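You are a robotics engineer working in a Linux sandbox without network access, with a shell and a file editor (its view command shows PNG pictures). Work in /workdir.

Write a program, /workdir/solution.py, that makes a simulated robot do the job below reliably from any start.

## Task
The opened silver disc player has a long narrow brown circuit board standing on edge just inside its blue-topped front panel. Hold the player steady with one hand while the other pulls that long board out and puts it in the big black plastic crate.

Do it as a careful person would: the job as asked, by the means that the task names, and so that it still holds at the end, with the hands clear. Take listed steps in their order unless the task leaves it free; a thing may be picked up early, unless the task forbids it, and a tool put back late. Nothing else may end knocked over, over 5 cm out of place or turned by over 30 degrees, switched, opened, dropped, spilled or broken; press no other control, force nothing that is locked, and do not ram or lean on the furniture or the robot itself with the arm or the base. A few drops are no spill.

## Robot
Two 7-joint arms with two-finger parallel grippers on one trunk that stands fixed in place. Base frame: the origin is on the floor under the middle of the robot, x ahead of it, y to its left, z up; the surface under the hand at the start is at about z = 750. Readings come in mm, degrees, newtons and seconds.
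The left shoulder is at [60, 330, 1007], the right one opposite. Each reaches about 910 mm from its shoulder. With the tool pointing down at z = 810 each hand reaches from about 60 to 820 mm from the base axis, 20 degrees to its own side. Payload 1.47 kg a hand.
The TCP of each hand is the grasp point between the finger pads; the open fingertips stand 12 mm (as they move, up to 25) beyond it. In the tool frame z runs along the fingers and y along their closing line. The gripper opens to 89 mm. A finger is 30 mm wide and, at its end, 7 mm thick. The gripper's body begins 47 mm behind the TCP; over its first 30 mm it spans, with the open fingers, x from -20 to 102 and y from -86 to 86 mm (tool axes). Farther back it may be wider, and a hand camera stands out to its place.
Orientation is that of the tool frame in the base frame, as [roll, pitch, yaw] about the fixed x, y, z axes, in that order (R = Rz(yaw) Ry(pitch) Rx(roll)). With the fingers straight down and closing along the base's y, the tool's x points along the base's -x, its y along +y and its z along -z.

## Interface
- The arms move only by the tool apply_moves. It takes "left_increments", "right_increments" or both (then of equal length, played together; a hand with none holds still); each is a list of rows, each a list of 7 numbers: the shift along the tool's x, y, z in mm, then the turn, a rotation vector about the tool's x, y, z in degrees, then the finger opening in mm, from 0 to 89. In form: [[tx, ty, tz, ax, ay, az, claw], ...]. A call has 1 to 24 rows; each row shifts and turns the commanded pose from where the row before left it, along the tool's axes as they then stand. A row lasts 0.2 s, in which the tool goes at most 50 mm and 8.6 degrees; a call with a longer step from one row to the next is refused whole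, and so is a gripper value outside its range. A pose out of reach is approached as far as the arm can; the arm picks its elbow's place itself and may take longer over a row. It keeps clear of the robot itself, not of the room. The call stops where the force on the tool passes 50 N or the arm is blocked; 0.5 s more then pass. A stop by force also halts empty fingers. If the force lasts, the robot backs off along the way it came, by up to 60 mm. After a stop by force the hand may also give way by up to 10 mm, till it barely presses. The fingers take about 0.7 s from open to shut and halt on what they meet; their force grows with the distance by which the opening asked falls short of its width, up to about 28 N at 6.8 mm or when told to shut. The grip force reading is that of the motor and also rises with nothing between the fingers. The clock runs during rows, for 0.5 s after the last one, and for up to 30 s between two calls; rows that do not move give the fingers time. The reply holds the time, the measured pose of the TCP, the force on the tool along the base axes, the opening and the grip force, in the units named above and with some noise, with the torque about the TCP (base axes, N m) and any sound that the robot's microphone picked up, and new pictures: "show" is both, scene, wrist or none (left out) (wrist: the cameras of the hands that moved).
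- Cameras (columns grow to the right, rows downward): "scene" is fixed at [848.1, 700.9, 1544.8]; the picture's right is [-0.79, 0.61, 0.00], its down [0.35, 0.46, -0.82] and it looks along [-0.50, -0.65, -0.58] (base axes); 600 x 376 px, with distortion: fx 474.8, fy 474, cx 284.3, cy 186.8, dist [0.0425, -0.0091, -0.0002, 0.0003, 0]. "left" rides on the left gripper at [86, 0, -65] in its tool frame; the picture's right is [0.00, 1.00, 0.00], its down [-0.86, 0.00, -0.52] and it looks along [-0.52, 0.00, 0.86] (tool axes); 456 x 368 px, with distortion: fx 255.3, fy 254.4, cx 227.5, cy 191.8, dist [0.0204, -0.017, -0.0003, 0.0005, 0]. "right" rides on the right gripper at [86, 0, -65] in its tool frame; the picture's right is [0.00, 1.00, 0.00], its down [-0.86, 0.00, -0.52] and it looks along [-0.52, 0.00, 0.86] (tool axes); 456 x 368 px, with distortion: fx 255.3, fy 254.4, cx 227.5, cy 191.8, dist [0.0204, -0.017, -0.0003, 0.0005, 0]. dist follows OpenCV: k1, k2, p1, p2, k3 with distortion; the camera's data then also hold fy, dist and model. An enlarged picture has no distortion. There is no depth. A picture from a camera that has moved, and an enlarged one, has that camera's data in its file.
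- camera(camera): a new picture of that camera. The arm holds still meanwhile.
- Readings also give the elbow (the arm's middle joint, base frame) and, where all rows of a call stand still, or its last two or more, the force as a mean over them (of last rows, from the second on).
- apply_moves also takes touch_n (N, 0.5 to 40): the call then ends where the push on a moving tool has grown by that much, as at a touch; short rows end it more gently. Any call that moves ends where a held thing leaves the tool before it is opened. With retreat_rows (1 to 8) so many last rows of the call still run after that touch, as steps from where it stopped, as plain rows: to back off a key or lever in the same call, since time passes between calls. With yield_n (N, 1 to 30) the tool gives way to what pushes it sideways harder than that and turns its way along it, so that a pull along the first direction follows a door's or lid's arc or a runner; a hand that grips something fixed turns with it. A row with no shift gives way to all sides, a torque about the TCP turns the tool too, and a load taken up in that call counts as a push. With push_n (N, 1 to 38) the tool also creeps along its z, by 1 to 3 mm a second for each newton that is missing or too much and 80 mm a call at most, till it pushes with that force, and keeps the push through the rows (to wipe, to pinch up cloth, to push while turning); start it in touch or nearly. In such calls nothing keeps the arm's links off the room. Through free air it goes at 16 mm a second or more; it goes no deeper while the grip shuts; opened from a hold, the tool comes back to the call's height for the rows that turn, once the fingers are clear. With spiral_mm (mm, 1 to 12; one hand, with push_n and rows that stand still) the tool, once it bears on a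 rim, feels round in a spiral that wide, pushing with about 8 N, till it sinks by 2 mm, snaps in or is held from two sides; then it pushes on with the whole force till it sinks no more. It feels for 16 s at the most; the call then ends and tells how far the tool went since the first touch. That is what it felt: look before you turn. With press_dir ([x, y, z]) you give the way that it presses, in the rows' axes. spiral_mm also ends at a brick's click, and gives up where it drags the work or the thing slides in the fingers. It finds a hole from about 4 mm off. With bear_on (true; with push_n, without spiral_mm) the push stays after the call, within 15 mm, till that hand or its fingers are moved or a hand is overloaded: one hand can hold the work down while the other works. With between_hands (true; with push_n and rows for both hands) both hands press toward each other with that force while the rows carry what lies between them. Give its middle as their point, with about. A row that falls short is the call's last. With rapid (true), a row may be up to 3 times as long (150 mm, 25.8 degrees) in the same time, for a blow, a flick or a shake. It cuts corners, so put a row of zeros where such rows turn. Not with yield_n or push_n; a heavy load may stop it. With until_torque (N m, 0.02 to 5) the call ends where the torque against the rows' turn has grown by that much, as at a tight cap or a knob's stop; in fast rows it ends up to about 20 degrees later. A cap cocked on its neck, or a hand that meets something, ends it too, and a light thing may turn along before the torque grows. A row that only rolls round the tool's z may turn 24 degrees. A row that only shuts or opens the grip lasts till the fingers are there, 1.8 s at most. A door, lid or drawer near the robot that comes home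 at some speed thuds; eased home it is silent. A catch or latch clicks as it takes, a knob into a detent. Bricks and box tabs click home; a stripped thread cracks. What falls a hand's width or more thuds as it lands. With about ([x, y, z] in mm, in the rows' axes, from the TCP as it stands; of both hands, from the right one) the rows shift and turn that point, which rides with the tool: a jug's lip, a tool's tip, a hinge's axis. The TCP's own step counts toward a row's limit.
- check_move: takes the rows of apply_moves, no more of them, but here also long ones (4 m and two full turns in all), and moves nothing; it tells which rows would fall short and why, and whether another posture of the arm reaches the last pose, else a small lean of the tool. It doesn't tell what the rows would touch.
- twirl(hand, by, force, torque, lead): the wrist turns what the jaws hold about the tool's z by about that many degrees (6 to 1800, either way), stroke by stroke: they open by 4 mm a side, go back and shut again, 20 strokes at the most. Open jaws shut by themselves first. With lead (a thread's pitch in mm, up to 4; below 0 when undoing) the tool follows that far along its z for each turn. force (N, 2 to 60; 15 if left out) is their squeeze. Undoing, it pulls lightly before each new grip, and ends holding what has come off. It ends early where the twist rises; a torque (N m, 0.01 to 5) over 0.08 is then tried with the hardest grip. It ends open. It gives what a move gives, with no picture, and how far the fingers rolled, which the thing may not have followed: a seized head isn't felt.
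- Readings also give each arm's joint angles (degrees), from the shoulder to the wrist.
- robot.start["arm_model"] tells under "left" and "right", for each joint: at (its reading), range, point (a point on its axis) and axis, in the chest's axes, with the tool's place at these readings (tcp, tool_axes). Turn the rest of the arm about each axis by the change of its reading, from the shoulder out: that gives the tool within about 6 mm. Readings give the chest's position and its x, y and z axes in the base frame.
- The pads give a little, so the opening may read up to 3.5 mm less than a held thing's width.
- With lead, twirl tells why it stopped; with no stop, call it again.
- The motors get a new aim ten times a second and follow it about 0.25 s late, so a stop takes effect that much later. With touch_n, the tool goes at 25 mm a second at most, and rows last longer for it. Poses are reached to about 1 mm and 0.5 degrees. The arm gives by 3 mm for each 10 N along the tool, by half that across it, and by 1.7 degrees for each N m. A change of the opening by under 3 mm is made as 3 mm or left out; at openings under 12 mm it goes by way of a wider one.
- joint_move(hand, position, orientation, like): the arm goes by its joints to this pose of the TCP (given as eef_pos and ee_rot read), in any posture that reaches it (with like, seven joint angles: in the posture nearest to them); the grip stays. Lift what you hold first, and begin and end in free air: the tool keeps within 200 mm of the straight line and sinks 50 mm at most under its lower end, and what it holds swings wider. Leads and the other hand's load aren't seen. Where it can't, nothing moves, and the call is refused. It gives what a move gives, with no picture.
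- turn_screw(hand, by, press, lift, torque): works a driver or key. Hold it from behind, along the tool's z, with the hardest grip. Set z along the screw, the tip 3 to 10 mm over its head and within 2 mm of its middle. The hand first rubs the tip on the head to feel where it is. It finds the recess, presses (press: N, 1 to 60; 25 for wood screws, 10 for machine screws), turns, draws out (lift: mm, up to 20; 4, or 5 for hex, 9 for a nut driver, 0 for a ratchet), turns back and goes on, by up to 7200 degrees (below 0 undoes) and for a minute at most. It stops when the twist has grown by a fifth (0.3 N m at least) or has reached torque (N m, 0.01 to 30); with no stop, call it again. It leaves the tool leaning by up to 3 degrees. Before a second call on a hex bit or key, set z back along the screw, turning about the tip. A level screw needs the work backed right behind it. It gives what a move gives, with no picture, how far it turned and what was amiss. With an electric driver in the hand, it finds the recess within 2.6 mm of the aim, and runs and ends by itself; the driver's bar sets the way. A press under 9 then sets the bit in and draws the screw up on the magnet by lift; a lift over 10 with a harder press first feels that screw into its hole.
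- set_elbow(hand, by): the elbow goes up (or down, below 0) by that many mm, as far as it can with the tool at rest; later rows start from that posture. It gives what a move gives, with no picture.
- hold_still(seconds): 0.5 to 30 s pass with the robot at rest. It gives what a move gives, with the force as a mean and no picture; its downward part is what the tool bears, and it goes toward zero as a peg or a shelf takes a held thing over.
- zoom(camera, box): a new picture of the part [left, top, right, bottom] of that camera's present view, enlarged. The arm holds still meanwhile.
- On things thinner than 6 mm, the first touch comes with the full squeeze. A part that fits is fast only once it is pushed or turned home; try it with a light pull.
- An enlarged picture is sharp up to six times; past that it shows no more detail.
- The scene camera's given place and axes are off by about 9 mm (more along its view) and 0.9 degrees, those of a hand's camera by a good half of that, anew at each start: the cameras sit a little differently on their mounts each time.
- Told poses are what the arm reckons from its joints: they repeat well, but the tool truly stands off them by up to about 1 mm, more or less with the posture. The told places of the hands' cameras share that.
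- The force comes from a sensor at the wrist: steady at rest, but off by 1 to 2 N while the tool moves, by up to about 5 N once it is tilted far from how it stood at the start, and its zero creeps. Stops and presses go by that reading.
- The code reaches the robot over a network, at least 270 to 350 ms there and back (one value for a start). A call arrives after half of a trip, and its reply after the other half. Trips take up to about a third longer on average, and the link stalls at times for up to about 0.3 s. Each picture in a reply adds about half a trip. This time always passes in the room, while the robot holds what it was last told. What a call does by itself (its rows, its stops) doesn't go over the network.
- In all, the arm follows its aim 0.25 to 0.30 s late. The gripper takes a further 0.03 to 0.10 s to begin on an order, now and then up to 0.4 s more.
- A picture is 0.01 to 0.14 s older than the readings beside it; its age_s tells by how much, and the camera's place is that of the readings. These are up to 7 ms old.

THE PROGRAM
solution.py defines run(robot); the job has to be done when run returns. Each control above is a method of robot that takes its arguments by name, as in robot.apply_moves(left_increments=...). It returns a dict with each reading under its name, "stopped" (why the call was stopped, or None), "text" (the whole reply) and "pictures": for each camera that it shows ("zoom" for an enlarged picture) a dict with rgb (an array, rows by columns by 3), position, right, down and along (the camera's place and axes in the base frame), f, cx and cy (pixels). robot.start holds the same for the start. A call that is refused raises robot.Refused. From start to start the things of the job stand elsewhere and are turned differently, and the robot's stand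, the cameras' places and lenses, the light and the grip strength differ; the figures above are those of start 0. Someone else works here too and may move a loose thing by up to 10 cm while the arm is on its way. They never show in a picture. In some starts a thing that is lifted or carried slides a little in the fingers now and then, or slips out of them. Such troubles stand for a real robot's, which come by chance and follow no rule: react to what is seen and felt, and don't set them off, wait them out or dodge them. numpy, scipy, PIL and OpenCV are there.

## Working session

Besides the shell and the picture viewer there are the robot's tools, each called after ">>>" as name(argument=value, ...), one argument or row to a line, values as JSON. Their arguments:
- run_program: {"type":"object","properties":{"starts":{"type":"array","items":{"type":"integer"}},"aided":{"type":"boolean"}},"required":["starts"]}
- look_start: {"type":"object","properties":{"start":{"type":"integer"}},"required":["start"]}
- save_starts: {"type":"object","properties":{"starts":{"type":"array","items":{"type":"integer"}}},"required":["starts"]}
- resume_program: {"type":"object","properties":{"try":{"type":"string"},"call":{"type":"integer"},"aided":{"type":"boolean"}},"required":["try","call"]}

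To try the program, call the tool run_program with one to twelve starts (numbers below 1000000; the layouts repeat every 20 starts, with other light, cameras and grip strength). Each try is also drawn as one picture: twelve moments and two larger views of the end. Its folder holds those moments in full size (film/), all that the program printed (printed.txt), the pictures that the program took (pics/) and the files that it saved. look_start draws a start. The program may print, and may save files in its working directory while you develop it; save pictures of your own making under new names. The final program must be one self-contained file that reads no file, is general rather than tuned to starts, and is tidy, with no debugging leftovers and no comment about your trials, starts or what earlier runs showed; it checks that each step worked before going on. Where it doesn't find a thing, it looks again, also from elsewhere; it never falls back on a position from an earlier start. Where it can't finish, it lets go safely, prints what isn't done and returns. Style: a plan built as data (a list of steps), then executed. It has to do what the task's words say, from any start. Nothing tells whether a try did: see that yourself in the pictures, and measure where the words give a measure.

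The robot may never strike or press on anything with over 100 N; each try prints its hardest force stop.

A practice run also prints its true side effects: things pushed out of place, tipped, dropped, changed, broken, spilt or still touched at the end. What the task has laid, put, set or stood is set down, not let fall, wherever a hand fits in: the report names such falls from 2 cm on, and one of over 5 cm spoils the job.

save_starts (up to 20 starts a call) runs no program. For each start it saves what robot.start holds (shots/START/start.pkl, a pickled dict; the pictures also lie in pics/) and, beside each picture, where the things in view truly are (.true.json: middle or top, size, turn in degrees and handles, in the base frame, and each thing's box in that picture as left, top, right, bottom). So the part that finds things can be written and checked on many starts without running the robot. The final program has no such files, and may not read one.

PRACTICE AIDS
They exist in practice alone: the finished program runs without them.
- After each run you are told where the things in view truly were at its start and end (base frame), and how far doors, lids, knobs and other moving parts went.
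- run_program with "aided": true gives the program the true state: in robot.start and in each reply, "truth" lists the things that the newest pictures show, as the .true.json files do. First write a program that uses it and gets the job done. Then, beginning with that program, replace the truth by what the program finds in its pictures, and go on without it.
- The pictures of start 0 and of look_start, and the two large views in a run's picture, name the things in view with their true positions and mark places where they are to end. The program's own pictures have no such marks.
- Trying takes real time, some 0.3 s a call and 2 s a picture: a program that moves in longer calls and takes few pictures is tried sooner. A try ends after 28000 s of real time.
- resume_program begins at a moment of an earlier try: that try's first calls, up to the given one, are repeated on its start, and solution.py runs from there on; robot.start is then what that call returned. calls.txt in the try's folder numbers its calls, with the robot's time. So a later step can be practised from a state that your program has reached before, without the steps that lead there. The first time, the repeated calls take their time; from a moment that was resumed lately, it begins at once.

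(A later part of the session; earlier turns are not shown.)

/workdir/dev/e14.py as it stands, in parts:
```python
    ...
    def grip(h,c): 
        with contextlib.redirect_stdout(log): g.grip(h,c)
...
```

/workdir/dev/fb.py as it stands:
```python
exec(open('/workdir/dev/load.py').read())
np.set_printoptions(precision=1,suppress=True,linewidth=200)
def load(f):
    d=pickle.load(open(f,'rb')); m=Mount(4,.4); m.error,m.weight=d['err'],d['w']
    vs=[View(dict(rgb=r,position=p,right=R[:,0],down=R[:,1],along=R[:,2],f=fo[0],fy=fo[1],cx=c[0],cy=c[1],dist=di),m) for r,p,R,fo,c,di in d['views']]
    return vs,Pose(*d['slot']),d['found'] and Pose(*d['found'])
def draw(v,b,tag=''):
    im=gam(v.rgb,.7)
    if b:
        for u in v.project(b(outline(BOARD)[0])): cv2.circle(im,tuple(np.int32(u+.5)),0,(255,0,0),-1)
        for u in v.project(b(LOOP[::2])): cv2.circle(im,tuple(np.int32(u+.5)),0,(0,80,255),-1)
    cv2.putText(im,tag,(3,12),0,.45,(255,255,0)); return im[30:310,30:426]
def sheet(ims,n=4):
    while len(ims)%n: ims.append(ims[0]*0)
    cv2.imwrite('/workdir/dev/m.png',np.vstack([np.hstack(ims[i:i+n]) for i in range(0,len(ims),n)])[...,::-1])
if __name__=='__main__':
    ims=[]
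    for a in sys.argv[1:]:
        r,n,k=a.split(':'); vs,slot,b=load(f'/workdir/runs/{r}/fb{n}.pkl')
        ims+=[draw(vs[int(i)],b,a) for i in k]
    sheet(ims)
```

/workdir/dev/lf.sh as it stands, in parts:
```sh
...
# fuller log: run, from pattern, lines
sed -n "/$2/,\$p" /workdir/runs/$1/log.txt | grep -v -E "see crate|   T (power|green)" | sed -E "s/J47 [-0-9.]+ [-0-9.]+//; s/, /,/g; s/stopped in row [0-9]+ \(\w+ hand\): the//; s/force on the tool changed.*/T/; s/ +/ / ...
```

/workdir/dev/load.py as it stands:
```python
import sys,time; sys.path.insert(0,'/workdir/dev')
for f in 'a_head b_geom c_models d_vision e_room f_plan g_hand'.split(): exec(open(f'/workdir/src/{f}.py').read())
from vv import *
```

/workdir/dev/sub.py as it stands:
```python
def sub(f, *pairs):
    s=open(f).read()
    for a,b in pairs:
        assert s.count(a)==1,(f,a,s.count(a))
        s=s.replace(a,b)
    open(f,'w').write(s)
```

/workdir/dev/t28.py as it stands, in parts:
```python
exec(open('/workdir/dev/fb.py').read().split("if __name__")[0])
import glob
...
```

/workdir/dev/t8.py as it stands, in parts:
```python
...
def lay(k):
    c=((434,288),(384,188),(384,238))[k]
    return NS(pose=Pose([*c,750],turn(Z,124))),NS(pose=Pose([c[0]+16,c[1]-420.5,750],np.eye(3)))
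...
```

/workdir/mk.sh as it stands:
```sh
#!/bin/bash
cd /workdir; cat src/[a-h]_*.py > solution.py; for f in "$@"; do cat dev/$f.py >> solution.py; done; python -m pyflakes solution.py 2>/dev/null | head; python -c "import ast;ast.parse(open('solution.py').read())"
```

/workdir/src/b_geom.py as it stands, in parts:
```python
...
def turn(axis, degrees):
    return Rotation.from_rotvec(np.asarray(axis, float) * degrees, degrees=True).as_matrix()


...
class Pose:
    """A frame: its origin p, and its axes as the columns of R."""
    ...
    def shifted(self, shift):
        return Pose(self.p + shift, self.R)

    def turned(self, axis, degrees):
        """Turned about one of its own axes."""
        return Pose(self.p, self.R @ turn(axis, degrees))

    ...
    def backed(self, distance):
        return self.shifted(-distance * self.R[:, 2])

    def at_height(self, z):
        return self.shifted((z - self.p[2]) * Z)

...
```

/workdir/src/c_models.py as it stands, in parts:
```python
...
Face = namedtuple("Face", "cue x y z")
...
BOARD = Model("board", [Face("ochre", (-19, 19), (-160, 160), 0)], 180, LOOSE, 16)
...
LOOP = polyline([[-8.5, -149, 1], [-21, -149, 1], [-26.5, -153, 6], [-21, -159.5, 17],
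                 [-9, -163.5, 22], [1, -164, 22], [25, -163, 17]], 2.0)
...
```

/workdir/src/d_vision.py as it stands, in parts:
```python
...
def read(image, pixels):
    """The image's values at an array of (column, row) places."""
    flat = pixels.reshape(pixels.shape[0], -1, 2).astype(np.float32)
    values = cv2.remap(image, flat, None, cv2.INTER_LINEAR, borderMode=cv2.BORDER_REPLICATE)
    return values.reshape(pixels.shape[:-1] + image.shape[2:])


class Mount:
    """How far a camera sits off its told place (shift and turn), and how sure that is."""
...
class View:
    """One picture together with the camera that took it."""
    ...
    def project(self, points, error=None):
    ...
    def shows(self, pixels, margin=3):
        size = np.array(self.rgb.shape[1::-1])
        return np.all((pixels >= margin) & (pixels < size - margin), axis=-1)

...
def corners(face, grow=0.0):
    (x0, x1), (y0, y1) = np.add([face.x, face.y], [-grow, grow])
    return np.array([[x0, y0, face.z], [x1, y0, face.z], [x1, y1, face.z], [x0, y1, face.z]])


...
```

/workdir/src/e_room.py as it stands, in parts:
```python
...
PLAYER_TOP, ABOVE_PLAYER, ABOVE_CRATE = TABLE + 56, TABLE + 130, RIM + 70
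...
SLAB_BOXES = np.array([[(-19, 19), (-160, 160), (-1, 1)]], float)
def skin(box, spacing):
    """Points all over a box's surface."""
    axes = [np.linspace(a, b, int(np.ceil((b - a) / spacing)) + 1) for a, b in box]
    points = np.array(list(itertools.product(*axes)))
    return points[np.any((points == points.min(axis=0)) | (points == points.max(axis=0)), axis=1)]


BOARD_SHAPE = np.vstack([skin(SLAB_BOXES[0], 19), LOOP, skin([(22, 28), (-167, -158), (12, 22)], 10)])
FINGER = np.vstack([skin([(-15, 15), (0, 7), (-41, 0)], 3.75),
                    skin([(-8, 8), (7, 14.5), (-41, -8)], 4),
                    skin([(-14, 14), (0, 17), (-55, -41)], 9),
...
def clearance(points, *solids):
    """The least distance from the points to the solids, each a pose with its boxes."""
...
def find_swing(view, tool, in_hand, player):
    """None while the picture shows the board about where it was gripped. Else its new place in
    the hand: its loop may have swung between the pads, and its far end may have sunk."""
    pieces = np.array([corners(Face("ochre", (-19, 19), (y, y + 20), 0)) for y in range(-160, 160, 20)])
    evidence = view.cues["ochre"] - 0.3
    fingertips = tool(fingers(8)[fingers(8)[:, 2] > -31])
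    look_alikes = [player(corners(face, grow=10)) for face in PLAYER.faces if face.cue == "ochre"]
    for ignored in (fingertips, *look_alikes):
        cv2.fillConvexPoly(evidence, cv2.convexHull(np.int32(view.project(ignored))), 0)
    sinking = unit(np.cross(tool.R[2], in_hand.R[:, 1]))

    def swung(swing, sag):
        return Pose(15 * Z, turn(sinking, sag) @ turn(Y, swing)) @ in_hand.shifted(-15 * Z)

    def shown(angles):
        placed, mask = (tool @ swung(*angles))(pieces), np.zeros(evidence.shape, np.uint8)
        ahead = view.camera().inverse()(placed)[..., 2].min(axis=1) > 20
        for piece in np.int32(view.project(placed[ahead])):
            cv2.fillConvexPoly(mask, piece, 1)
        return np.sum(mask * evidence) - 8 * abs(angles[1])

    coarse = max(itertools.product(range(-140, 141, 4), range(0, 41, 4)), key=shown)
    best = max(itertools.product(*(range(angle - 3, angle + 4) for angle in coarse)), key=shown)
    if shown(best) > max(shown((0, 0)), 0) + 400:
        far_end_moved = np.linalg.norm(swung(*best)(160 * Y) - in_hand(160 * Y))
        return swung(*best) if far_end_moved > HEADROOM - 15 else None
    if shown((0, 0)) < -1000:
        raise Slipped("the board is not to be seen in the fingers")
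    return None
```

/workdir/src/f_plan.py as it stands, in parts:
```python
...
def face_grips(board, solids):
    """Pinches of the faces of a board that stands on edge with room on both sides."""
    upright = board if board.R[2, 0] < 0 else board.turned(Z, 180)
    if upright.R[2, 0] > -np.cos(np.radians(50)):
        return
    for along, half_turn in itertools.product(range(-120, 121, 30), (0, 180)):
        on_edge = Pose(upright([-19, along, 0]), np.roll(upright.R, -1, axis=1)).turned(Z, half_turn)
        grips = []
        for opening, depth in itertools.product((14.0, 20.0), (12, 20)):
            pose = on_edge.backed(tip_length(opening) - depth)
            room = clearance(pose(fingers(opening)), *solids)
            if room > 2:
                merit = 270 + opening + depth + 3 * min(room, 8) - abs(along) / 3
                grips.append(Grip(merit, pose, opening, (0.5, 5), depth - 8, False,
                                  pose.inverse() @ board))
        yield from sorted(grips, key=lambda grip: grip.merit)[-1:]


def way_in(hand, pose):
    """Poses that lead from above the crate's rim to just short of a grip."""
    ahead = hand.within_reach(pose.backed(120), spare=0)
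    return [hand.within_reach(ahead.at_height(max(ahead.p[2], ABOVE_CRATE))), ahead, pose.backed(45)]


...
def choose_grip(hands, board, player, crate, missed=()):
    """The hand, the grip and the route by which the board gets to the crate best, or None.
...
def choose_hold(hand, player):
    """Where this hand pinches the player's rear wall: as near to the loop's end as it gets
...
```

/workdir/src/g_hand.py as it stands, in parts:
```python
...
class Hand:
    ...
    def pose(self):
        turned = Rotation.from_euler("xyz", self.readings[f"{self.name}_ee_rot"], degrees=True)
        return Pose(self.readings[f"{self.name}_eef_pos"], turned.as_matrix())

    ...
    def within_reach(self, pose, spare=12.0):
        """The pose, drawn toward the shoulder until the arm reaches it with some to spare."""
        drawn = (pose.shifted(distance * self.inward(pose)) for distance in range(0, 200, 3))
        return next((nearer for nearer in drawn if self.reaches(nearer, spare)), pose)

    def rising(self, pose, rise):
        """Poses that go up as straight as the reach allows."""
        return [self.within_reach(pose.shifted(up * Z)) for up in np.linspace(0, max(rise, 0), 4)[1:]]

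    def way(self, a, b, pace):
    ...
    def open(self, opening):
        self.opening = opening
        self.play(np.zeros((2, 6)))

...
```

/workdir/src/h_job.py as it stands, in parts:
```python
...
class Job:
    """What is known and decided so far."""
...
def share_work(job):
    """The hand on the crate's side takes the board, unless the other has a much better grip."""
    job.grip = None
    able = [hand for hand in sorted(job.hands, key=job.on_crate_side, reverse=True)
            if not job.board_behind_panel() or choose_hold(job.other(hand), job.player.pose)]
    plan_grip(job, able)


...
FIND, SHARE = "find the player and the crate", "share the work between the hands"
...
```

>>> run_program(
  starts=[0,20,60,80,3,4,13,16],
  aided=true,
)

```text
start 0: the program ran to its end; ended at 301 s after 126 calls; force stops 0; side effects: none; picture: runs/052_start0/film.png
truly, at the start (base frame, mm): opened disc player middle [434.0, 288.0, 778.0], turned 124.0 degrees; long front panel board middle [483.0, 230.0, 781.0], turned 124.0 degrees; plastic crate middle [450.0, -132.0, 835.0], turned -180.0 degrees; white loom plug middle [327.0, 277.0, 770.0], turned 124.0 degrees; green logic board middle [330.0, 226.0, 766.0], turned 124.0 degrees; red wiring loom middle [384.0, 349.0, 772.0]
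truly, at the end (base frame, mm): opened disc player middle [434.0, 289.0, 778.0], turned 124.0 degrees; long front panel board middle [449.0, -125.0, 775.0], turned -122.0 degrees; plastic crate middle [450.0, -132.0, 835.0], turned -180.0 degrees; dusty circuit board middle [440.0, -590.0, 757.0], turned 87.0 degrees; red wiring loom middle [385.0, 350.0, 772.0]; adapter cover middle [580.0, -410.0, 787.0], turned 102.0 degrees; white loom plug middle [327.0, 280.0, 770.0], turned 124.0 degrees; power supply board middle [524.0, 362.0, 772.0], turned 124.0 degrees; fan rotor middle [600.0, -550.0, 763.0], turned to 0.0 degrees (shut 0.0, open 360.0); cooling fan middle [600.0, -550.0, 762.0], turned 90.0 degrees; wall adapter middle [575.0, -419.0, 761.0], turned 102.0 degrees
truly, parts that move: fan rotor turns from 0 (shut) to 360 (open) degrees: 0 at the start, 0 to 0 on the way, 0 at the end
dropped at 214 [ 607.1  330.9 1024.3]
Could not lift the board: forced.
Could not see the board in the crate: it lies elsewhere.
Could not see the board in the crate: it lies elsewhere.
Done: the board lies in the crate.

start 20: the program ran to its end; ended at 554 s after 228 calls; force stops 0; side effects: none; picture: runs/052_start20/film.png
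truly, at the start (base frame, mm): opened disc player middle [434.0, 288.0, 778.0], turned 124.0 degrees; long front panel board middle [483.0, 230.0, 781.0], turned 124.0 degrees; plastic crate middle [450.0, -133.0, 835.0], turned 180.0 degrees; white loom plug middle [328.0, 277.0, 770.0], turned 124.0 degrees; green logic board middle [331.0, 226.0, 766.0], turned 124.0 degrees
truly, at the end (base frame, mm): opened disc player middle [435.0, 295.0, 778.0], turned 124.0 degrees; long front panel board middle [455.0, -133.0, 775.0], turned 128.0 degrees; plastic crate middle [450.0, -133.0, 835.0], turned -180.0 degrees; tied cable bundle middle [440.0, 580.0, 756.0], turned 115.0 degrees; dusty circuit board middle [440.0, -590.0, 757.0], turned 87.0 degrees; red wiring loom middle [387.0, 355.0, 772.0]; adapter cover middle [580.0, -410.0, 787.0], turned 102.0 degrees; white loom plug middle [329.0, 285.0, 770.0], turned 124.0 degrees; power supply board middle [526.0, 366.0, 772.0], turned 124.0 degrees; fan rotor middle [600.0, -550.0, 763.0], turned to 0.0 degrees (shut 0.0, open 360.0); cooling fan middle [600.0, -550.0, 762.0], turned 90.0 degrees; wall adapter middle [575.0, -419.0, 761.0], turned 102.0 degrees
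truly, parts that move: fan rotor turns from 0 (shut) to 360 (open) degrees: 0 at the start, 0 to 0 on the way, 0 at the end
dropped at 76 [608.  329.5 886.5]
Could not lift the board: forced.
Could not see the board in the crate: it lies elsewhere.
Could not pull the board out: the board has slipped out of the fingers.
Could not see the board in the crate: it lies elsewhere.
Could not pull the board out: the board has slipped out of the fingers.
Could not see the board in the crate: it lies elsewhere.
Could not see the board in the crate: it lies elsewhere.
Done: the board lies in the crate.

start 60: the program ran to its end; ended at 308 s after 128 calls; force stops 0; side effects: none; picture: runs/052_start60/film.png
truly, at the start (base frame, mm): opened disc player middle [434.0, 288.0, 778.0], turned 124.0 degrees; long front panel board middle [483.0, 230.0, 781.0], turned 124.0 degrees; plastic crate middle [450.0, -132.0, 835.0], turned -180.0 degrees; white loom plug middle [327.0, 277.0, 770.0], turned 124.0 degrees; red wiring loom middle [384.0, 349.0, 772.0]; green logic board middle [330.0, 226.0, 766.0], turned 124.0 degrees; power supply board middle [524.0, 360.0, 772.0], turned 124.0 degrees
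truly, at the end (base frame, mm): opened disc player middle [435.0, 289.0, 778.0], turned 124.0 degrees; long front panel board middle [448.0, -130.0, 775.0], turned -121.0 degrees; plastic crate middle [450.0, -132.0, 835.0], turned -180.0 degrees; tied cable bundle middle [440.0, 580.0, 756.0], turned 115.0 degrees; dusty circuit board middle [440.0, -590.0, 757.0], turned 87.0 degrees; red wiring loom middle [385.0, 350.0, 772.0]; adapter cover middle [580.0, -410.0, 787.0], turned 102.0 degrees; white loom plug middle [327.0, 280.0, 770.0], turned 125.0 degrees; power supply board middle [524.0, 361.0, 772.0], turned 124.0 degrees; fan rotor middle [600.0, -550.0, 763.0], turned to 0.0 degrees (shut 0.0, open 360.0); cooling fan middle [600.0, -550.0, 762.0], turned 90.0 degrees; wall adapter middle [575.0, -419.0, 761.0], turned 102.0 degrees
truly, parts that move: fan rotor turns from 0 (shut) to 360 (open) degrees: 0 at the start, 0 to 0 on the way, 0 at the end
dropped at 139 [608.5 332.1 948.2]
Could not lift the board: forced.
Could not see the board in the crate: it lies elsewhere.
Could not see the board in the crate: it lies elsewhere.
Done: the board lies in the crate.

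start 80: the program ran to its end; ended at 305 s after 127 calls; force stops 0; side effects: none; picture: runs/052_start80/film.png
truly, at the start (base frame, mm): opened disc player middle [434.0, 288.0, 778.0], turned 124.0 degrees; long front panel board middle [483.0, 230.0, 781.0], turned 124.0 degrees; plastic crate middle [450.0, -132.0, 835.0], turned -180.0 degrees
truly, at the end (base frame, mm): opened disc player middle [436.0, 288.0, 778.0], turned 124.0 degrees; long front panel board middle [448.0, -124.0, 775.0], turned -122.0 degrees; plastic crate middle [450.0, -132.0, 835.0], turned -180.0 degrees; dusty circuit board middle [440.0, -590.0, 757.0], turned 87.0 degrees; red wiring loom middle [391.0, 349.0, 773.0]; adapter cover middle [580.0, -410.0, 787.0], turned 102.0 degrees; white loom plug middle [342.0, 276.0, 771.0], turned 111.0 degrees; power supply board middle [526.0, 360.0, 772.0], turned 124.0 degrees; fan rotor middle [600.0, -550.0, 763.0], turned to 0.0 degrees (shut 0.0, open 360.0); cooling fan middle [600.0, -550.0, 762.0], turned 90.0 degrees; wall adapter middle [575.0, -419.0, 761.0], turned 102.0 degrees
truly, parts that move: fan rotor turns from 0 (shut) to 360 (open) degrees: 0 at the start, 0 to 0 on the way, 0 at the end
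dropped at 97 [607.5 330.4 906.2]
Could not lift the board: forced.
Could not see the board in the crate: it lies elsewhere.
Could not see the board in the crate: it lies elsewhere.
Done: the board lies in the crate.

start 3: the program ran to its end; ended at 218 s after 93 calls; force stops 0; side effects: none; picture: runs/052_start3/film.png
truly, at the start (base frame, mm): opened disc player middle [384.0, 188.0, 778.0], turned 124.0 degrees; long front panel board middle [433.0, 130.0, 781.0], turned 124.0 degrees; plastic crate middle [400.0, -232.0, 835.0], turned -180.0 degrees
truly, at the end (base frame, mm): opened disc player middle [383.0, 188.0, 778.0], turned 124.0 degrees; long front panel board middle [404.0, -226.0, 763.0], turned -29.0 degrees; plastic crate middle [400.0, -232.0, 835.0], turned -180.0 degrees; tied cable bundle middle [390.0, 480.0, 756.0], turned 115.0 degrees; adapter cover middle [530.0, -510.0, 787.0], turned 102.0 degrees; wall adapter middle [526.0, -519.0, 761.0], turned 102.0 degrees; dusty circuit board middle [390.0, -690.0, 757.0], turned 87.0 degrees; fan rotor middle [550.0, -650.0, 763.0], turned to 0.0 degrees (shut 0.0, open 360.0); cooling fan middle [550.0, -650.0, 762.0], turned 90.0 degrees; red wiring loom middle [334.0, 248.0, 772.0]
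truly, parts that move: fan rotor turns from 0 (shut) to 360 (open) degrees: 0 at the start, 0 to 0 on the way, 0 at the end
dropped at 254 [ 546.3  195.  1038.1]
Could not carry the board: forced.
Could not see the board in the crate: it lies elsewhere.
Done: the board lies in the crate.

start 4: the program ran to its end; ended at 213 s after 90 calls; force stops 0; side effects: none; picture: runs/052_start4/film.png
truly, at the start (base frame, mm): opened disc player middle [384.0, 238.0, 778.0], turned 124.0 degrees; long front panel board middle [433.0, 180.0, 781.0], turned 124.0 degrees; plastic crate middle [400.0, -183.0, 835.0], turned 180.0 degrees; white loom plug middle [278.0, 227.0, 770.0], turned 124.0 degrees; red wiring loom middle [334.0, 299.0, 772.0]; green logic board middle [281.0, 176.0, 766.0], turned 124.0 degrees; power supply board middle [474.0, 310.0, 772.0], turned 124.0 degrees
truly, at the end (base frame, mm): opened disc player middle [383.0, 238.0, 778.0], turned 124.0 degrees; long front panel board middle [403.0, -185.0, 775.0], turned 129.0 degrees; plastic crate middle [400.0, -182.0, 835.0], turned 180.0 degrees; tied cable bundle middle [390.0, 530.0, 756.0], turned 115.0 degrees; adapter cover middle [530.0, -460.0, 787.0], turned 102.0 degrees; dusty circuit board middle [390.0, -640.0, 757.0], turned 87.0 degrees; wall adapter middle [525.0, -469.0, 761.0], turned 102.0 degrees; red wiring loom middle [334.0, 299.0, 772.0]; fan rotor middle [550.0, -600.0, 763.0], turned to 0.0 degrees (shut 0.0, open 360.0); cooling fan middle [550.0, -600.0, 762.0], turned 90.0 degrees; power supply board middle [473.0, 311.0, 772.0], turned 124.0 degrees
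truly, parts that move: fan rotor turns from 0 (shut) to 360 (open) degrees: 0 at the start, 0 to 0 on the way, 0 at the end
dropped at 207 [ 531.3  249.4 1014.8]
Could not lift the board: forced.
Could not see the board in the crate: it lies elsewhere.
Done: the board lies in the crate.

start 13: the program ran to its end; ended at 218 s after 92 calls; force stops 0; side effects: none; picture: runs/052_start13/film.png
truly, at the start (base frame, mm): opened disc player middle [384.0, 188.0, 778.0], turned 124.0 degrees; long front panel board middle [433.0, 130.0, 781.0], turned 124.0 degrees; plastic crate middle [400.0, -233.0, 835.0], turned 180.0 degrees; red wiring loom middle [334.0, 249.0, 772.0]; white loom plug middle [278.0, 177.0, 770.0], turned 124.0 degrees; green logic board middle [281.0, 126.0, 766.0], turned 124.0 degrees; power supply board middle [474.0, 260.0, 772.0], turned 124.0 degrees
truly, at the end (base frame, mm): opened disc player middle [383.0, 188.0, 778.0], turned 124.0 degrees; long front panel board middle [401.0, -233.0, 775.0], turned 128.0 degrees; plastic crate middle [400.0, -232.0, 835.0], turned -180.0 degrees; tied cable bundle middle [390.0, 480.0, 756.0], turned 115.0 degrees; adapter cover middle [530.0, -510.0, 787.0], turned 102.0 degrees; wall adapter middle [525.0, -519.0, 761.0], turned 102.0 degrees; dusty circuit board middle [390.0, -690.0, 757.0], turned 87.0 degrees; fan rotor middle [550.0, -650.0, 763.0], turned to 0.0 degrees (shut 0.0, open 360.0); cooling fan middle [550.0, -650.0, 762.0], turned 90.0 degrees; red wiring loom middle [334.0, 249.0, 772.0]
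truly, parts that move: fan rotor turns from 0 (shut) to 360 (open) degrees: 0 at the start, 0 to 0 on the way, 0 at the end
dropped at 246 [ 545.8  204.9 1037.9]
Could not carry the board: forced.
Could not see the board in the crate: it lies elsewhere.
Done: the board lies in the crate.

start 16: the program ran to its end; ended at 220 s after 90 calls; force stops 0; side effects: none; picture: runs/052_start16/film.png
truly, at the start (base frame, mm): opened disc player middle [384.0, 238.0, 778.0], turned 124.0 degrees; long front panel board middle [433.0, 180.0, 781.0], turned 124.0 degrees; plastic crate middle [400.0, -182.0, 835.0], turned -180.0 degrees; white loom plug middle [277.0, 227.0, 770.0], turned 124.0 degrees; red wiring loom middle [334.0, 299.0, 772.0]; green logic board middle [281.0, 176.0, 766.0], turned 124.0 degrees; power supply board middle [474.0, 310.0, 772.0], turned 124.0 degrees
truly, at the end (base frame, mm): opened disc player middle [383.0, 238.0, 778.0], turned 124.0 degrees; long front panel board middle [404.0, -186.0, 775.0], turned 129.0 degrees; plastic crate middle [400.0, -182.0, 835.0], turned -180.0 degrees; tied cable bundle middle [390.0, 530.0, 756.0], turned 115.0 degrees; adapter cover middle [530.0, -460.0, 787.0], turned 102.0 degrees; dusty circuit board middle [390.0, -640.0, 757.0], turned 87.0 degrees; wall adapter middle [525.0, -469.0, 761.0], turned 102.0 degrees; red wiring loom middle [334.0, 299.0, 772.0]; fan rotor middle [550.0, -600.0, 763.0], turned to 0.0 degrees (shut 0.0, open 360.0); cooling fan middle [550.0, -600.0, 762.0], turned 90.0 degrees; power supply board middle [473.0, 311.0, 772.0], turned 124.0 degrees
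truly, parts that move: fan rotor turns from 0 (shut) to 360 (open) degrees: 0 at the start, 0 to 0 on the way, 0 at the end
dropped at 211 [ 532.4  250.4 1013.1]
Could not lift the board: forced.
Could not see the board in the crate: it lies elsewhere.
Done: the board lies in the crate.
```

```bash
cd /workdir && f() { grep -v "  see crate" runs/$1/log.txt | sed -E "s/stopped in row [0-9]+ \(\w+ hand\): the//; s/force on the tool changed.*/T/; s/J \[[^]]*\]//; s/'press_dir[^}]*//; s/ +/ /g; s/\[ /[/g; s/, /,/g; s/\{'(\w)\w+': ([0-9.]+)\}/\1\2/" | cut -c1-150 | awk '/^(find the board|measure)/{f=1;print;next} /^( board|grip)/{f=0} !f' | grep -v -E "standby|^move the|^see the|T (power|green)|see disc"; }; f 052_start80 | sed -n '/^hold/,$p' | head -75
```

```text
hold the player
 43.7 r 21 [440.1 289.6 999.5] [179.7 -20.5 44.9] F [0.6 -0.4 0.6] w 88.8 
 46.5 r 4 [309.9 326.8 975.4] [-179.9 -22.2 34.4] F [-0.3 0.3 -0.2] w 20.0 
 49.9 r 7 [355.2 356.3 846.7] [-179.9 -22.2 34.4] F [0.2 -0.1 -0.4] w 20.0 
 52.9 r 2 t4 [369.6 367.3 800. ] [180. -22.1 33.9] F [0.1 -0.1 0. ] w 20.0 
 56.5 r 12 y1 [369.1 367.4 799.9] [179.9 -22.1 34.3] F [0.2 0.1 0.1] w 1.9 
 59.0 r 8 {'push_n': 18,} [369.4 368.6 799.7] [-179.8 -22.6 34.1] F [-4.5 -10.5 17.9] w 1.9 
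measure where the board is
grip the board
 77.1 l 14 [606.3 277.7 914.6] [-179.9 -24.7 88.2] F [0.4 0.4 -0.6] w 88.8 
 79.6 l 3 [608.3 309.2 846.9] [179.9 -25.2 87.7] F [0.3 0.2 -0.3] w 13.7 
 82.3 l 2 t3 [607.1 328.8 806.9] [-179.8 -25.1 87.8] F [-0.2 0. -0.3] w 13.7 
 85.8 l 12 y1 [609.2 328.9 807.7] [179. -25.1 88.3] F [-1.5 -1.4 -0.4] w 4.8 
 grip left 166 [608.2 328.5 806.7] 14 crate
pull the board out
 87.7 l 4 [609.3 329.6 813.8] [178.9 -25.1 88.3] F [0.2 0.6 -0.8] w 4.8 ['heard: pop']
 89.5 l 4 [609.2 329.3 819.8] [178.9 -25.1 88.3] F [-0.1 0.3 -0.9] w 4.8 
 93.0 l 9 [607. 331.1 882.8] [179.4 -25.3 88.1] F [0.1 0.3 -0.8] w 4.4 
clear the way
 95.5 r 8 {'push_n': 1,} [369.5 368.6 799.1] [179.9 -22.4 34.4] F [0.7 2.9 1.2] w 1.9 
 97.0 r 2 [369.4 367.3 797.9] [179.9 -21.9 34.4] F [-0.1 0.1 0.2] w 20.0 
 98.7 r 4 [361.6 362.5 821.1] [180. -21.9 34.4] F [0.2 -0.1 -0.1] w 20.0 
 100.3 r 3 [361.7 362.5 879.8] [180. -22. 34.4] F [0. -0.2 0.2] w 20.0 
 102.8 r 7 [295.8 203. 990.6] [180. -22. 34.4] F [0.2 0.2 0.2] w 20.0 
 107.5 r 19 [348. -519.7 1122.6] [179.8 0.3 44.8] F [0.1 0.1 0.4] w 20.0 
lift the board
 110.5 l 2 [607.2 331. 905.6] [179.5 -25.2 88. ] F [0.2 0.3 -0.9] w 4.4 
 112.0 l 2 [607.5 330.4 906.2] [179.5 -25.3 88.1] F [0. 0.2 -0.5] w 30.0 ['heard: thud']
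 113.3 l 1 [607.5 330.4 906.2] [179.5 -25.3 88.1] F [-0.1 0.1 -0.6] w 0.0 
 !! Slipped('forced')
let go
 114.8 l 2 [606.9 331.2 906.4] [179.5 -25.3 88.1] F [0.2 0.1 -0.6] w 14.1 
 116.5 l 4 [606.8 320.2 928.8] [179.4 -25.2 88. ] F [-0.2 0.1 -0.7] w 14.1 
 118.0 l 3 [606.3 320. 989.4] [179.4 -25.2 88. ] F [0.1 0.4 -0.6] w 14.1 
find the board again
 board [476.8 233.4 770.2] in player [-68.1 -3.6 21.1] x [0.91,-0.0,-0.42] y [-0.02,1.0,-0.04] [47,34,47]
 T opened d [436.0,287.0,778.0] 124.0 0
 TRUE [479.0,240.0,779.0] 131.0 66 est [476.2 239.5 779.4] 65
 134.1 l 14 [349.4 520.1 1119.5] [-179.9 -0.1 -45.1] F [0.3 -0.1 0.1] w 88.4 
 !! Setback('it lies elsewhere')
share the work between the hands
measure where the board is
grip the board
 161.4 l 18 [643. 375. 914.1] [-149.4 11.6 115.9] F [0.5 -0.1 0.3] w 88.4 
 164.3 l 3 [632.1 346.3 848.6] [-149.2 11.5 115.8] F [0.3 -0.3 0.3] w 14.1 
 167.8 l 2 t3 [615.5 330.8 811.7] [-149.2 11.5 115.8] F [0.4 -0.2 0.1] w 14.1 
 171.3 l 12 y1 [615.9 329.8 811.1] [-149.2 12.3 114.5] F [0.7 0. 0.1] w 4.8 
 grip left 119 [614.3 330.6 811.5] 14 disc player
pull the board out
 172.9 l 4 [616. 330.3 817.1] [-149.4 12.3 114.4] F [0.5 0.3 -0.9] w 4.8 ['heard: pop']
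 174.6 l 4 [616.7 330.5 823.8] [-149.3 12.3 114.3] F [0.4 -0.1 -0.6] w 4.8 
 177.6 l 10 [614.4 331.1 889.8] [-149.2 12.3 114.3] F [0.4 -0.3 -0.4] w 4.8 
lift the board
 179.0 l 3 [614.4 330.9 927.3] [-149.2 12.3 114.3] F [0.6 -0.4 -0.2] w 4.8 
carry the board
 183.3 l 13 [567.3 169.8 903. ] [-143.1 -11.6 44.7] F [0.6 1. -0.8] w 4.8 
set the board down
 185.0 l 1 [565.5 170. 887.8] [-143. -11.9 44.4] F [0.8 0.6 -1.4] w 4.8 
 187.0 l 2 t4 [565.9 169.4 861.7] [-143.2 -11.8 44.6] F [0.7 0.3 -0.7] w 4.8 
 189.2 l 2 t2.5 [566.1 169.3 838.2] [-143.1 -11.7 44.6] F [0.3 0.8 -1. ] w 4.8 T
 190.4 l 1 [566.4 169.3 836.4] [-143.1 -11.8 44.6] F [0.6 0.4 -0.8] w 4.8 
 191.9 l 2 [566.3 169.3 836.6] [-143.1 -11.8 44.6] F [0.4 0.4 -0.5] w 24.1 
 193.6 l 4 [573.7 155.7 856.3] [-143.2 -11.8 44.6] F [0.6 0.6 -0.4] w 24.1 
 195.7 l 6 [564.9 158.8 990.8] [-143.2 -11.8 44.6] F [1. 0.7 -0.5] w 24.1 
let go
find the board again
 board [433.5 277. 806.3] in player [-6.6 7.5 56. ] x [0.38,-0.93,-0.04] y [0.93,0.38,-0.02] [52,51,50]
 T opened d [436.0,288.0,778.0] 124.0 0
 TRUE [436.0,275.0,817.0] 124.0 90 est [437. 276.3 816.8] 88
 213.8 l 14 [349. 519.2 1120. ] [180. -0.1 -45. ] F [0.3 -0.1 -0.4] w 88.8 
 !! Setback('it lies elsewhere')
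share the work between the hands
measure where the board is
grip the board
 239.4 l 14 [435.3 283. 940.8] [177.1 -0.9 -33.5] F [0.2 0. -0.1] w 88.8 
```

View /workdir/runs/052_start80/film.png

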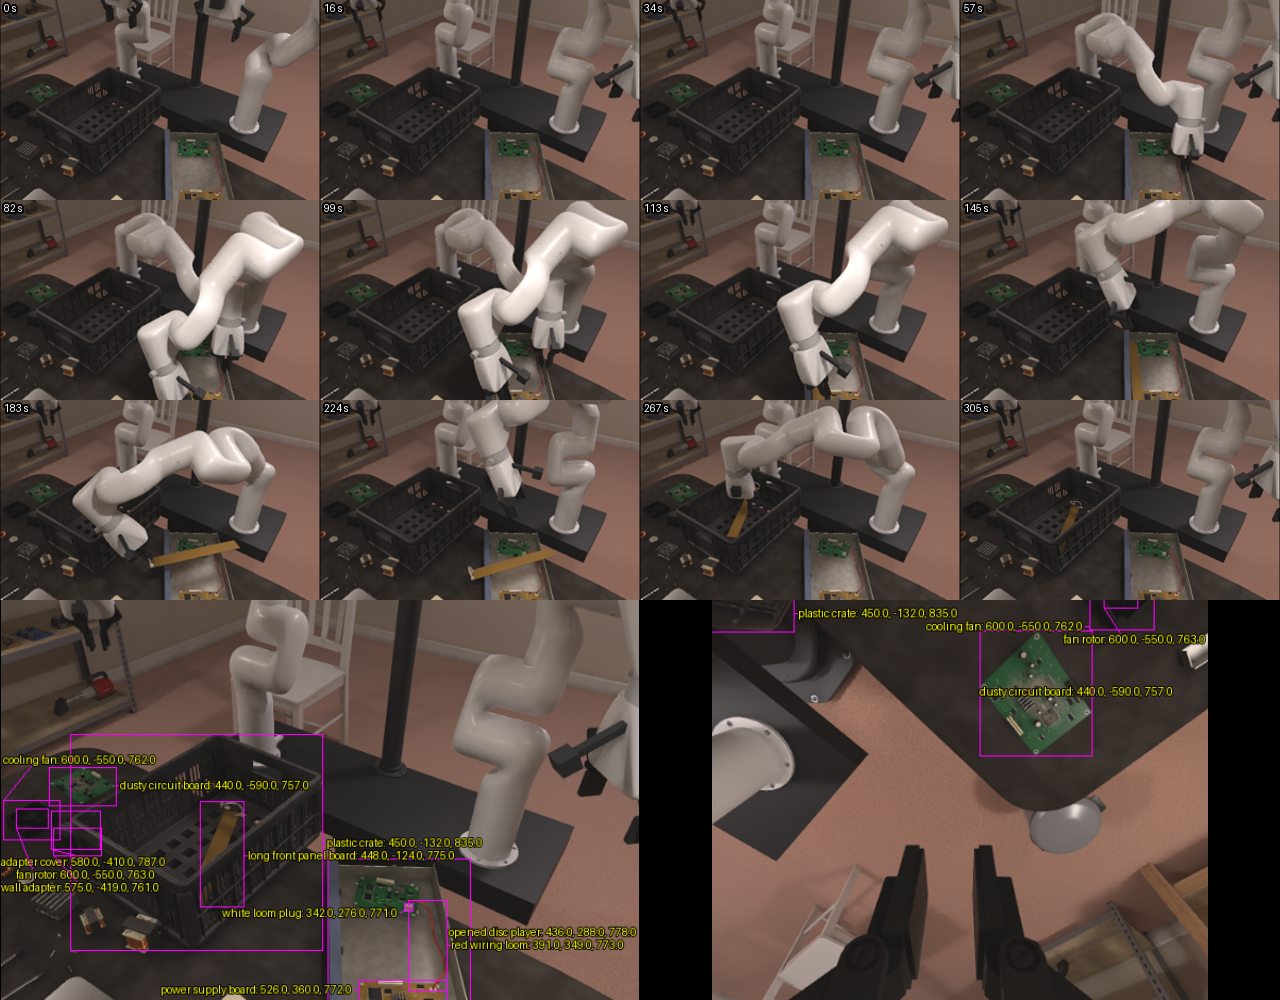

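```bash
cd /workdir && ls runs/052_start80/pics | grep png | tr '\n' ' '; python - <<'EOF'
exec(open('/workdir/dev/fb.py').read().split("if __name__")[0])
import glob,json
ims=[]
for f in sorted(glob.glob('/workdir/runs/052_start80/pics/*.png')):
    if 'scene' in f: continue
    j=json.load(open(f[:-4]+'.json')); j['rgb']=cv2.imread(f)[...,::-1]
    try: v=View(j,Mount(4,.4))
    except Exception as e: print(j.keys()); break
    P=Pose([434,288,750],turn(Z,124))
    gx,gy=np.meshgrid(np.arange(-150,150,1.),np.arange(125,10,-1.))
    px=v.project(P(np.stack([gy,-gx,gx*0+22],-1)))
    if v.shows(px).mean()<.7: continue
    im=gam(read(v.rgb,px),.7).copy(); cv2.putText(im,f.split('/')[-1][:-4],(3,12),0,.45,(255,255,0)); ims.append(im)
sheet(ims[:20],5)
EOF
```

```text
000_left.png 000_right.png 000_scene.png 001_scene.png 002_left.png 003_right.png 011_right.png 017_left.png 023_right.png 025_right.png 034_left.png 036_left.png 039_left.png 067_left.png 069_left.png 071_left.png 072_left.png 078_left.png 080_left.png 082_left.png 085_left.png 094_left.png 097_left.png 107_left.png 109_left.png 112_left.png 113_left.png 119_left.png 121_left.png 123_left.png 126_left.png 135_left.png 137_left.png 149_left.png 151_left.png 153_left.png 154_left.png 
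```

View /workdir/dev/m.png

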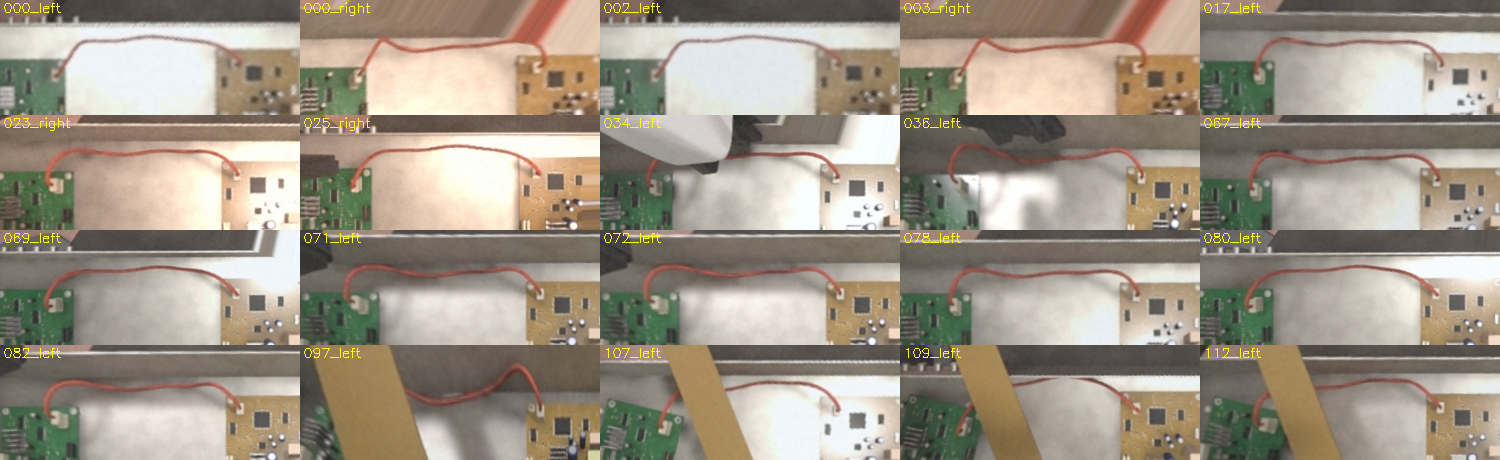

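```bash
cd /workdir && ./mk.sh && cp -r src old/src_v7 && awk 'length>100{print FILENAME": "FNR": "length}' src/*.py; python -m pyflakes solution.py; python - <<'EOF'
import ast,re,collections
s=open('/workdir/solution.py').read(); t=ast.parse(s)
names=[]
for n in ast.walk(t):
    if isinstance(n,(ast.FunctionDef,ast.ClassDef)): names.append(n.name)
for n in t.body:
    if isinstance(n,ast.Assign):
        for x in ast.walk(n.targets[0]):
            if isinstance(x,ast.Name): names.append(x.id)
for n in ast.walk(t):
    if isinstance(n,ast.Attribute) and isinstance(n.ctx,ast.Store): names.append(n.attr)
print([n for n in set(names) if len(re.findall(r'\b'+n+r'\b',s))<2])
EOF
wc -l solution.py; sed -n '/^# -* the plan/,$p' solution.py
```

```text
src/e_room.py: 32: 102
src/e_room.py: 72: 104
src/f_plan.py: 90: 101
src/f_plan.py: 105: 101
src/g_hand.py: 64: 102
['__call__', '__matmul__', 'run']
1284 solution.py
# ---------------------------------------------------------------- the plan

# after_setback names the step to go on with when this one does not work out;
# needed tells whether the step applies.
Step = namedtuple("Step", "name action after_setback needed", defaults=[lambda job: True])
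FIND, SHARE = "find the player and the crate", "share the work between the hands"
HOLD, ROUTE = "hold the player", "choose a route"
SLIDE, LET_GO = "slide the board to where it can be gripped", "let go"
LOCATE, CLEAR = "find the board again", "move the hands clear"
PLAN = [
    Step(FIND, find_things, FIND),
    Step(SHARE, share_work, SLIDE),
    Step(HOLD, hold_player, HOLD, Job.board_behind_panel),
    Step("measure where the board is", measure_board, LET_GO),
    Step("grip the board", grip_board, LET_GO),
    Step("pull the board out", pull_board, LET_GO),
    Step(ROUTE, choose_route, LET_GO, lambda job: job.route is None),
    Step("clear the way", leave_player, ROUTE, Job.holder_in_the_way),
    Step("lift the board", lift_board, ROUTE),
    Step("carry the board", carry_board, ROUTE),
    Step("set the board down", set_board_down, ROUTE),
    Step(SLIDE, slide_board, LET_GO, Job.board_hemmed_in),
    Step(LET_GO, let_go, LET_GO),
    Step(LOCATE, locate_board, LOCATE),
    Step(CLEAR, move_clear, CLEAR),
    Step("see the board in the crate", check_result, SHARE),
]
MOST_SETBACKS = 4
MOST_ROUNDS = 12


def give_up(job):
    try:
        let_go(job)
        move_clear(job)
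    except (Setback, job.robot.Refused) as trouble:
        print(f"Could not let go and move clear: {trouble}.")


def run(robot):
    job = Job(robot)
    names = [step.name for step in PLAN]
    setbacks, rounds, index = Counter(), 1, 0
    while index < len(PLAN):
        step = PLAN[index]
        try:
            if step.needed(job):
                step.action(job)
            index += 1
        except (Setback, robot.Refused) as trouble:
            print(f"Could not {step.name}: {trouble}.")
            job.route = None
            index = names.index(LET_GO if isinstance(trouble, Slipped) else step.after_setback)
            setbacks[step.name] += 1
            if step is PLAN[-1]:
                setbacks, rounds = Counter(), rounds + 1
            if setbacks[step.name] > MOST_SETBACKS or rounds > MOST_ROUNDS:
                give_up(job)
                print(f"Not done: could not {step.name}; the board may not be in the crate.")
                return
    print("Done: the board lies in the crate.")
python3.13: No module named pyflakes
```

```bash
cd /workdir && cat > /tmp/e.py <<'EOF'
exec(open('/workdir/dev/sub.py').read())
sub('src/e_room.py',
('''BOARD_SHAPE = np.vstack([skin(SLAB_BOXES[0], 19), LOOP, skin([(22, 28), (-167, -158), (12, 22)], 10)])
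''','''BOARD_SHAPE = np.vstack([skin(SLAB_BOXES[0], 19), LOOP,
                         skin([(22, 28), (-167, -158), (12, 22)], 10)])
'''),
('''    pieces = np.array([corners(Face("ochre", (-19, 19), (y, y + 20), 0)) for y in range(-160, 160, 20)])
''','''    pieces = np.array([corners(BOARD.faces[0]._replace(y=(y, y + 20)))
                       for y in range(-160, 160, 20)])
'''))
sub('src/f_plan.py',
('''        on_edge = Pose(upright([-19, along, 0]), np.roll(upright.R, -1, axis=1)).turned(Z, half_turn)
''','''        on_edge = Pose(upright([-19, along, 0]), upright.R[:, [1, 2, 0]]).turned(Z, half_turn)
'''),
('''    return [hand.within_reach(ahead.at_height(max(ahead.p[2], ABOVE_CRATE))), ahead, pose.backed(45)]
''','''    high = hand.within_reach(ahead.at_height(max(ahead.p[2], ABOVE_CRATE)))
    return [high, ahead, pose.backed(45)]
'''))
sub('src/g_hand.py',
('''        return [self.within_reach(pose.shifted(up * Z)) for up in np.linspace(0, max(rise, 0), 4)[1:]]
''','''        return [self.within_reach(pose.shifted(max(rise, 0) * part / 3 * Z)) for part in (1, 2, 3)]
'''))
EOF
python /tmp/e.py && ./mk.sh && awk 'length>100{print FILENAME": "FNR": "length}' src/*.py
cat > dev/t29.py <<'EOF'
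exec(open('/workdir/dev/t8.py').read().split("if __name__")[0])
exec(open('/workdir/src/h_job.py').read())
def case(seed):
    rng=np.random.default_rng(seed); k=seed%3; which=(seed//3)%2
    while True:
        P,C=lay(k); d=rng.uniform(50,100)*turn(Z,rng.uniform(0,360))@X
        T=(P,C)[which]; T.pose=T.pose.shifted(d).turned(Z,rng.uniform(-15,15))
        if clearance(P.pose(skin([(-108,102),(-175,175),(0,56)],20)),(C.pose,np.array([[(-200,200),(-150,150),(0,170)]],float)))>10: break
    job=Job(NS(start=st)); job.player,job.crate=P,C
    try: share_work(job); r=f'{job.worker.name} m{job.grip.merit:.0f} {"crate" if job.route.goal is C else "PLAYER"}'
    except Setback as e: r='FAIL holds '+str([bool(choose_hold(h,P.pose)) for h in job.hands])+' grips '+str([bool(choose_grip([h],job.board,P,C)) for h in job.hands])
    return f'L{k} {"PC"[which]} {d[:2]} yaw{T.pose.yaw:.0f} {r}'
if __name__=='__main__':
    import multiprocessing as mp
    with mp.Pool(2) as p: R=p.map(case,range(60),1)
    print('\n'.join(sorted(R)))
EOF
time python dev/t29.py
```

```text
L0 C [ 14. -60.] yaw-8 left m166 crate
L0 C [ 34. -78.] yaw-5 left m166 crate
L0 C [ 4. 54.] yaw9 left m166 crate
L0 C [ 60. -28.] yaw9 left m166 crate
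L0 C [-19. -87.] yaw12 left m166 crate
L0 C [-66. -30.] yaw12 left m166 crate
L0 C [-70. -55.] yaw6 left m166 crate
L0 C [-73. -18.] yaw-11 left m166 crate
L0 C [-77. -14.] yaw8 left m166 crate
L0 C [-83.  17.] yaw10 left m166 crate
L0 P [ 59. -21.] yaw115 left m166 crate
L0 P [-10.  81.] yaw110 FAIL holds [True, False] grips [True, False]
L0 P [-14. -69.] yaw117 right m166 crate
L0 P [-43.  64.] yaw120 left m166 crate
L0 P [-47.  35.] yaw136 left m166 crate
L0 P [-55.  37.] yaw126 left m166 crate
L0 P [-56.  27.] yaw112 right m143 crate
L0 P [-57. -39.] yaw124 right m166 crate
L0 P [-61.  -7.] yaw111 right m166 crate
L0 P [-82.  33.] yaw135 left m166 crate
L1 C [ 35. -36.] yaw-8 right m166 crate
L1 C [ 48. -45.] yaw-8 right m166 crate
L1 C [ 69. -61.] yaw8 right m166 crate
L1 C [-30. -81.] yaw13 right m166 crate
L1 C [-57.  -5.] yaw-11 right m166 crate
L1 C [-71.  33.] yaw-12 right m166 crate
L1 C [-72. -36.] yaw1 right m166 crate
L1 C [-80.  21.] yaw15 right m166 crate
L1 C [-97.  -7.] yaw14 right m166 crate
L1 C [84. 44.] yaw-7 right m166 crate
L1 P [ 63. -32.] yaw117 right m166 crate
L1 P [ 63. -67.] yaw116 right m166 crate
L1 P [ 65. -49.] yaw132 right m166 crate
L1 P [ 72. -23.] yaw113 right m166 crate
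L1 P [-45. -72.] yaw111 right m166 crate
L1 P [-57. -38.] yaw121 right m166 crate
L1 P [56. 29.] yaw137 left m166 crate
L1 P [58.  0.] yaw115 right m166 crate
L1 P [80. 22.] yaw110 right m166 crate
L1 P [87. 39.] yaw129 left m166 crate
L2 C [  2. -87.] yaw-1 right m166 crate
L2 C [ 11. -97.] yaw-11 right m166 crate
L2 C [ 32. -84.] yaw0 right m166 crate
L2 C [ 37. -70.] yaw-11 right m166 crate
L2 C [-10. -50.] yaw-5 right m166 crate
L2 C [-52.  -2.] yaw1 right m166 crate
L2 C [-53. -66.] yaw-11 right m166 crate
L2 C [-55. -46.] yaw7 right m166 crate
L2 C [-56.   0.] yaw3 right m166 crate
L2 C [-65.  17.] yaw13 right m166 crate
L2 P [ 0. 74.] yaw131 left m166 crate
L2 P [ 7. 74.] yaw111 right m143 crate
L2 P [ 8. 98.] yaw128 left m166 crate
L2 P [-19.  60.] yaw133 left m166 crate
L2 P [-3. 56.] yaw121 left m166 crate
L2 P [-52. -25.] yaw120 right m166 crate
L2 P [-59.  70.] yaw130 left m166 crate
L2 P [-62.  15.] yaw113 right m166 crate
L2 P [66. -5.] yaw119 left m166 crate
L2 P [86.  9.] yaw138 left m166 crate
real	1m19.183s
user	2m36.258s
sys	0m0.577s
```

```bash
cd /workdir && cat > dev/x6.py <<'EOF'

# ---- development: the belief is shifted as if someone had moved a thing
_done = set()
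def _shift(st):
    def act(job):
        k = int(sum(job.robot.start['left_eef_pos']) * 10 + sum(job.robot.start['right_eef_pos']) * 10)
        rng = np.random.default_rng(k)
        for name, thing in ((SHARE, job.player), ('lift the board', job.crate)):
            if st.name == name and name not in _done:
                _done.add(name); d = 95 * turn(Z, rng.uniform(90, 270)) @ X
                thing.pose = thing.pose.shifted(d).turned(Z, rng.uniform(-12, 12)); print('shifted', thing.model.name, d.round())
        st.action(job)
    return st._replace(action=act)
PLAN = [_shift(st) for st in PLAN]
EOF
./mk.sh trace x6
```

```text
(no output)
```

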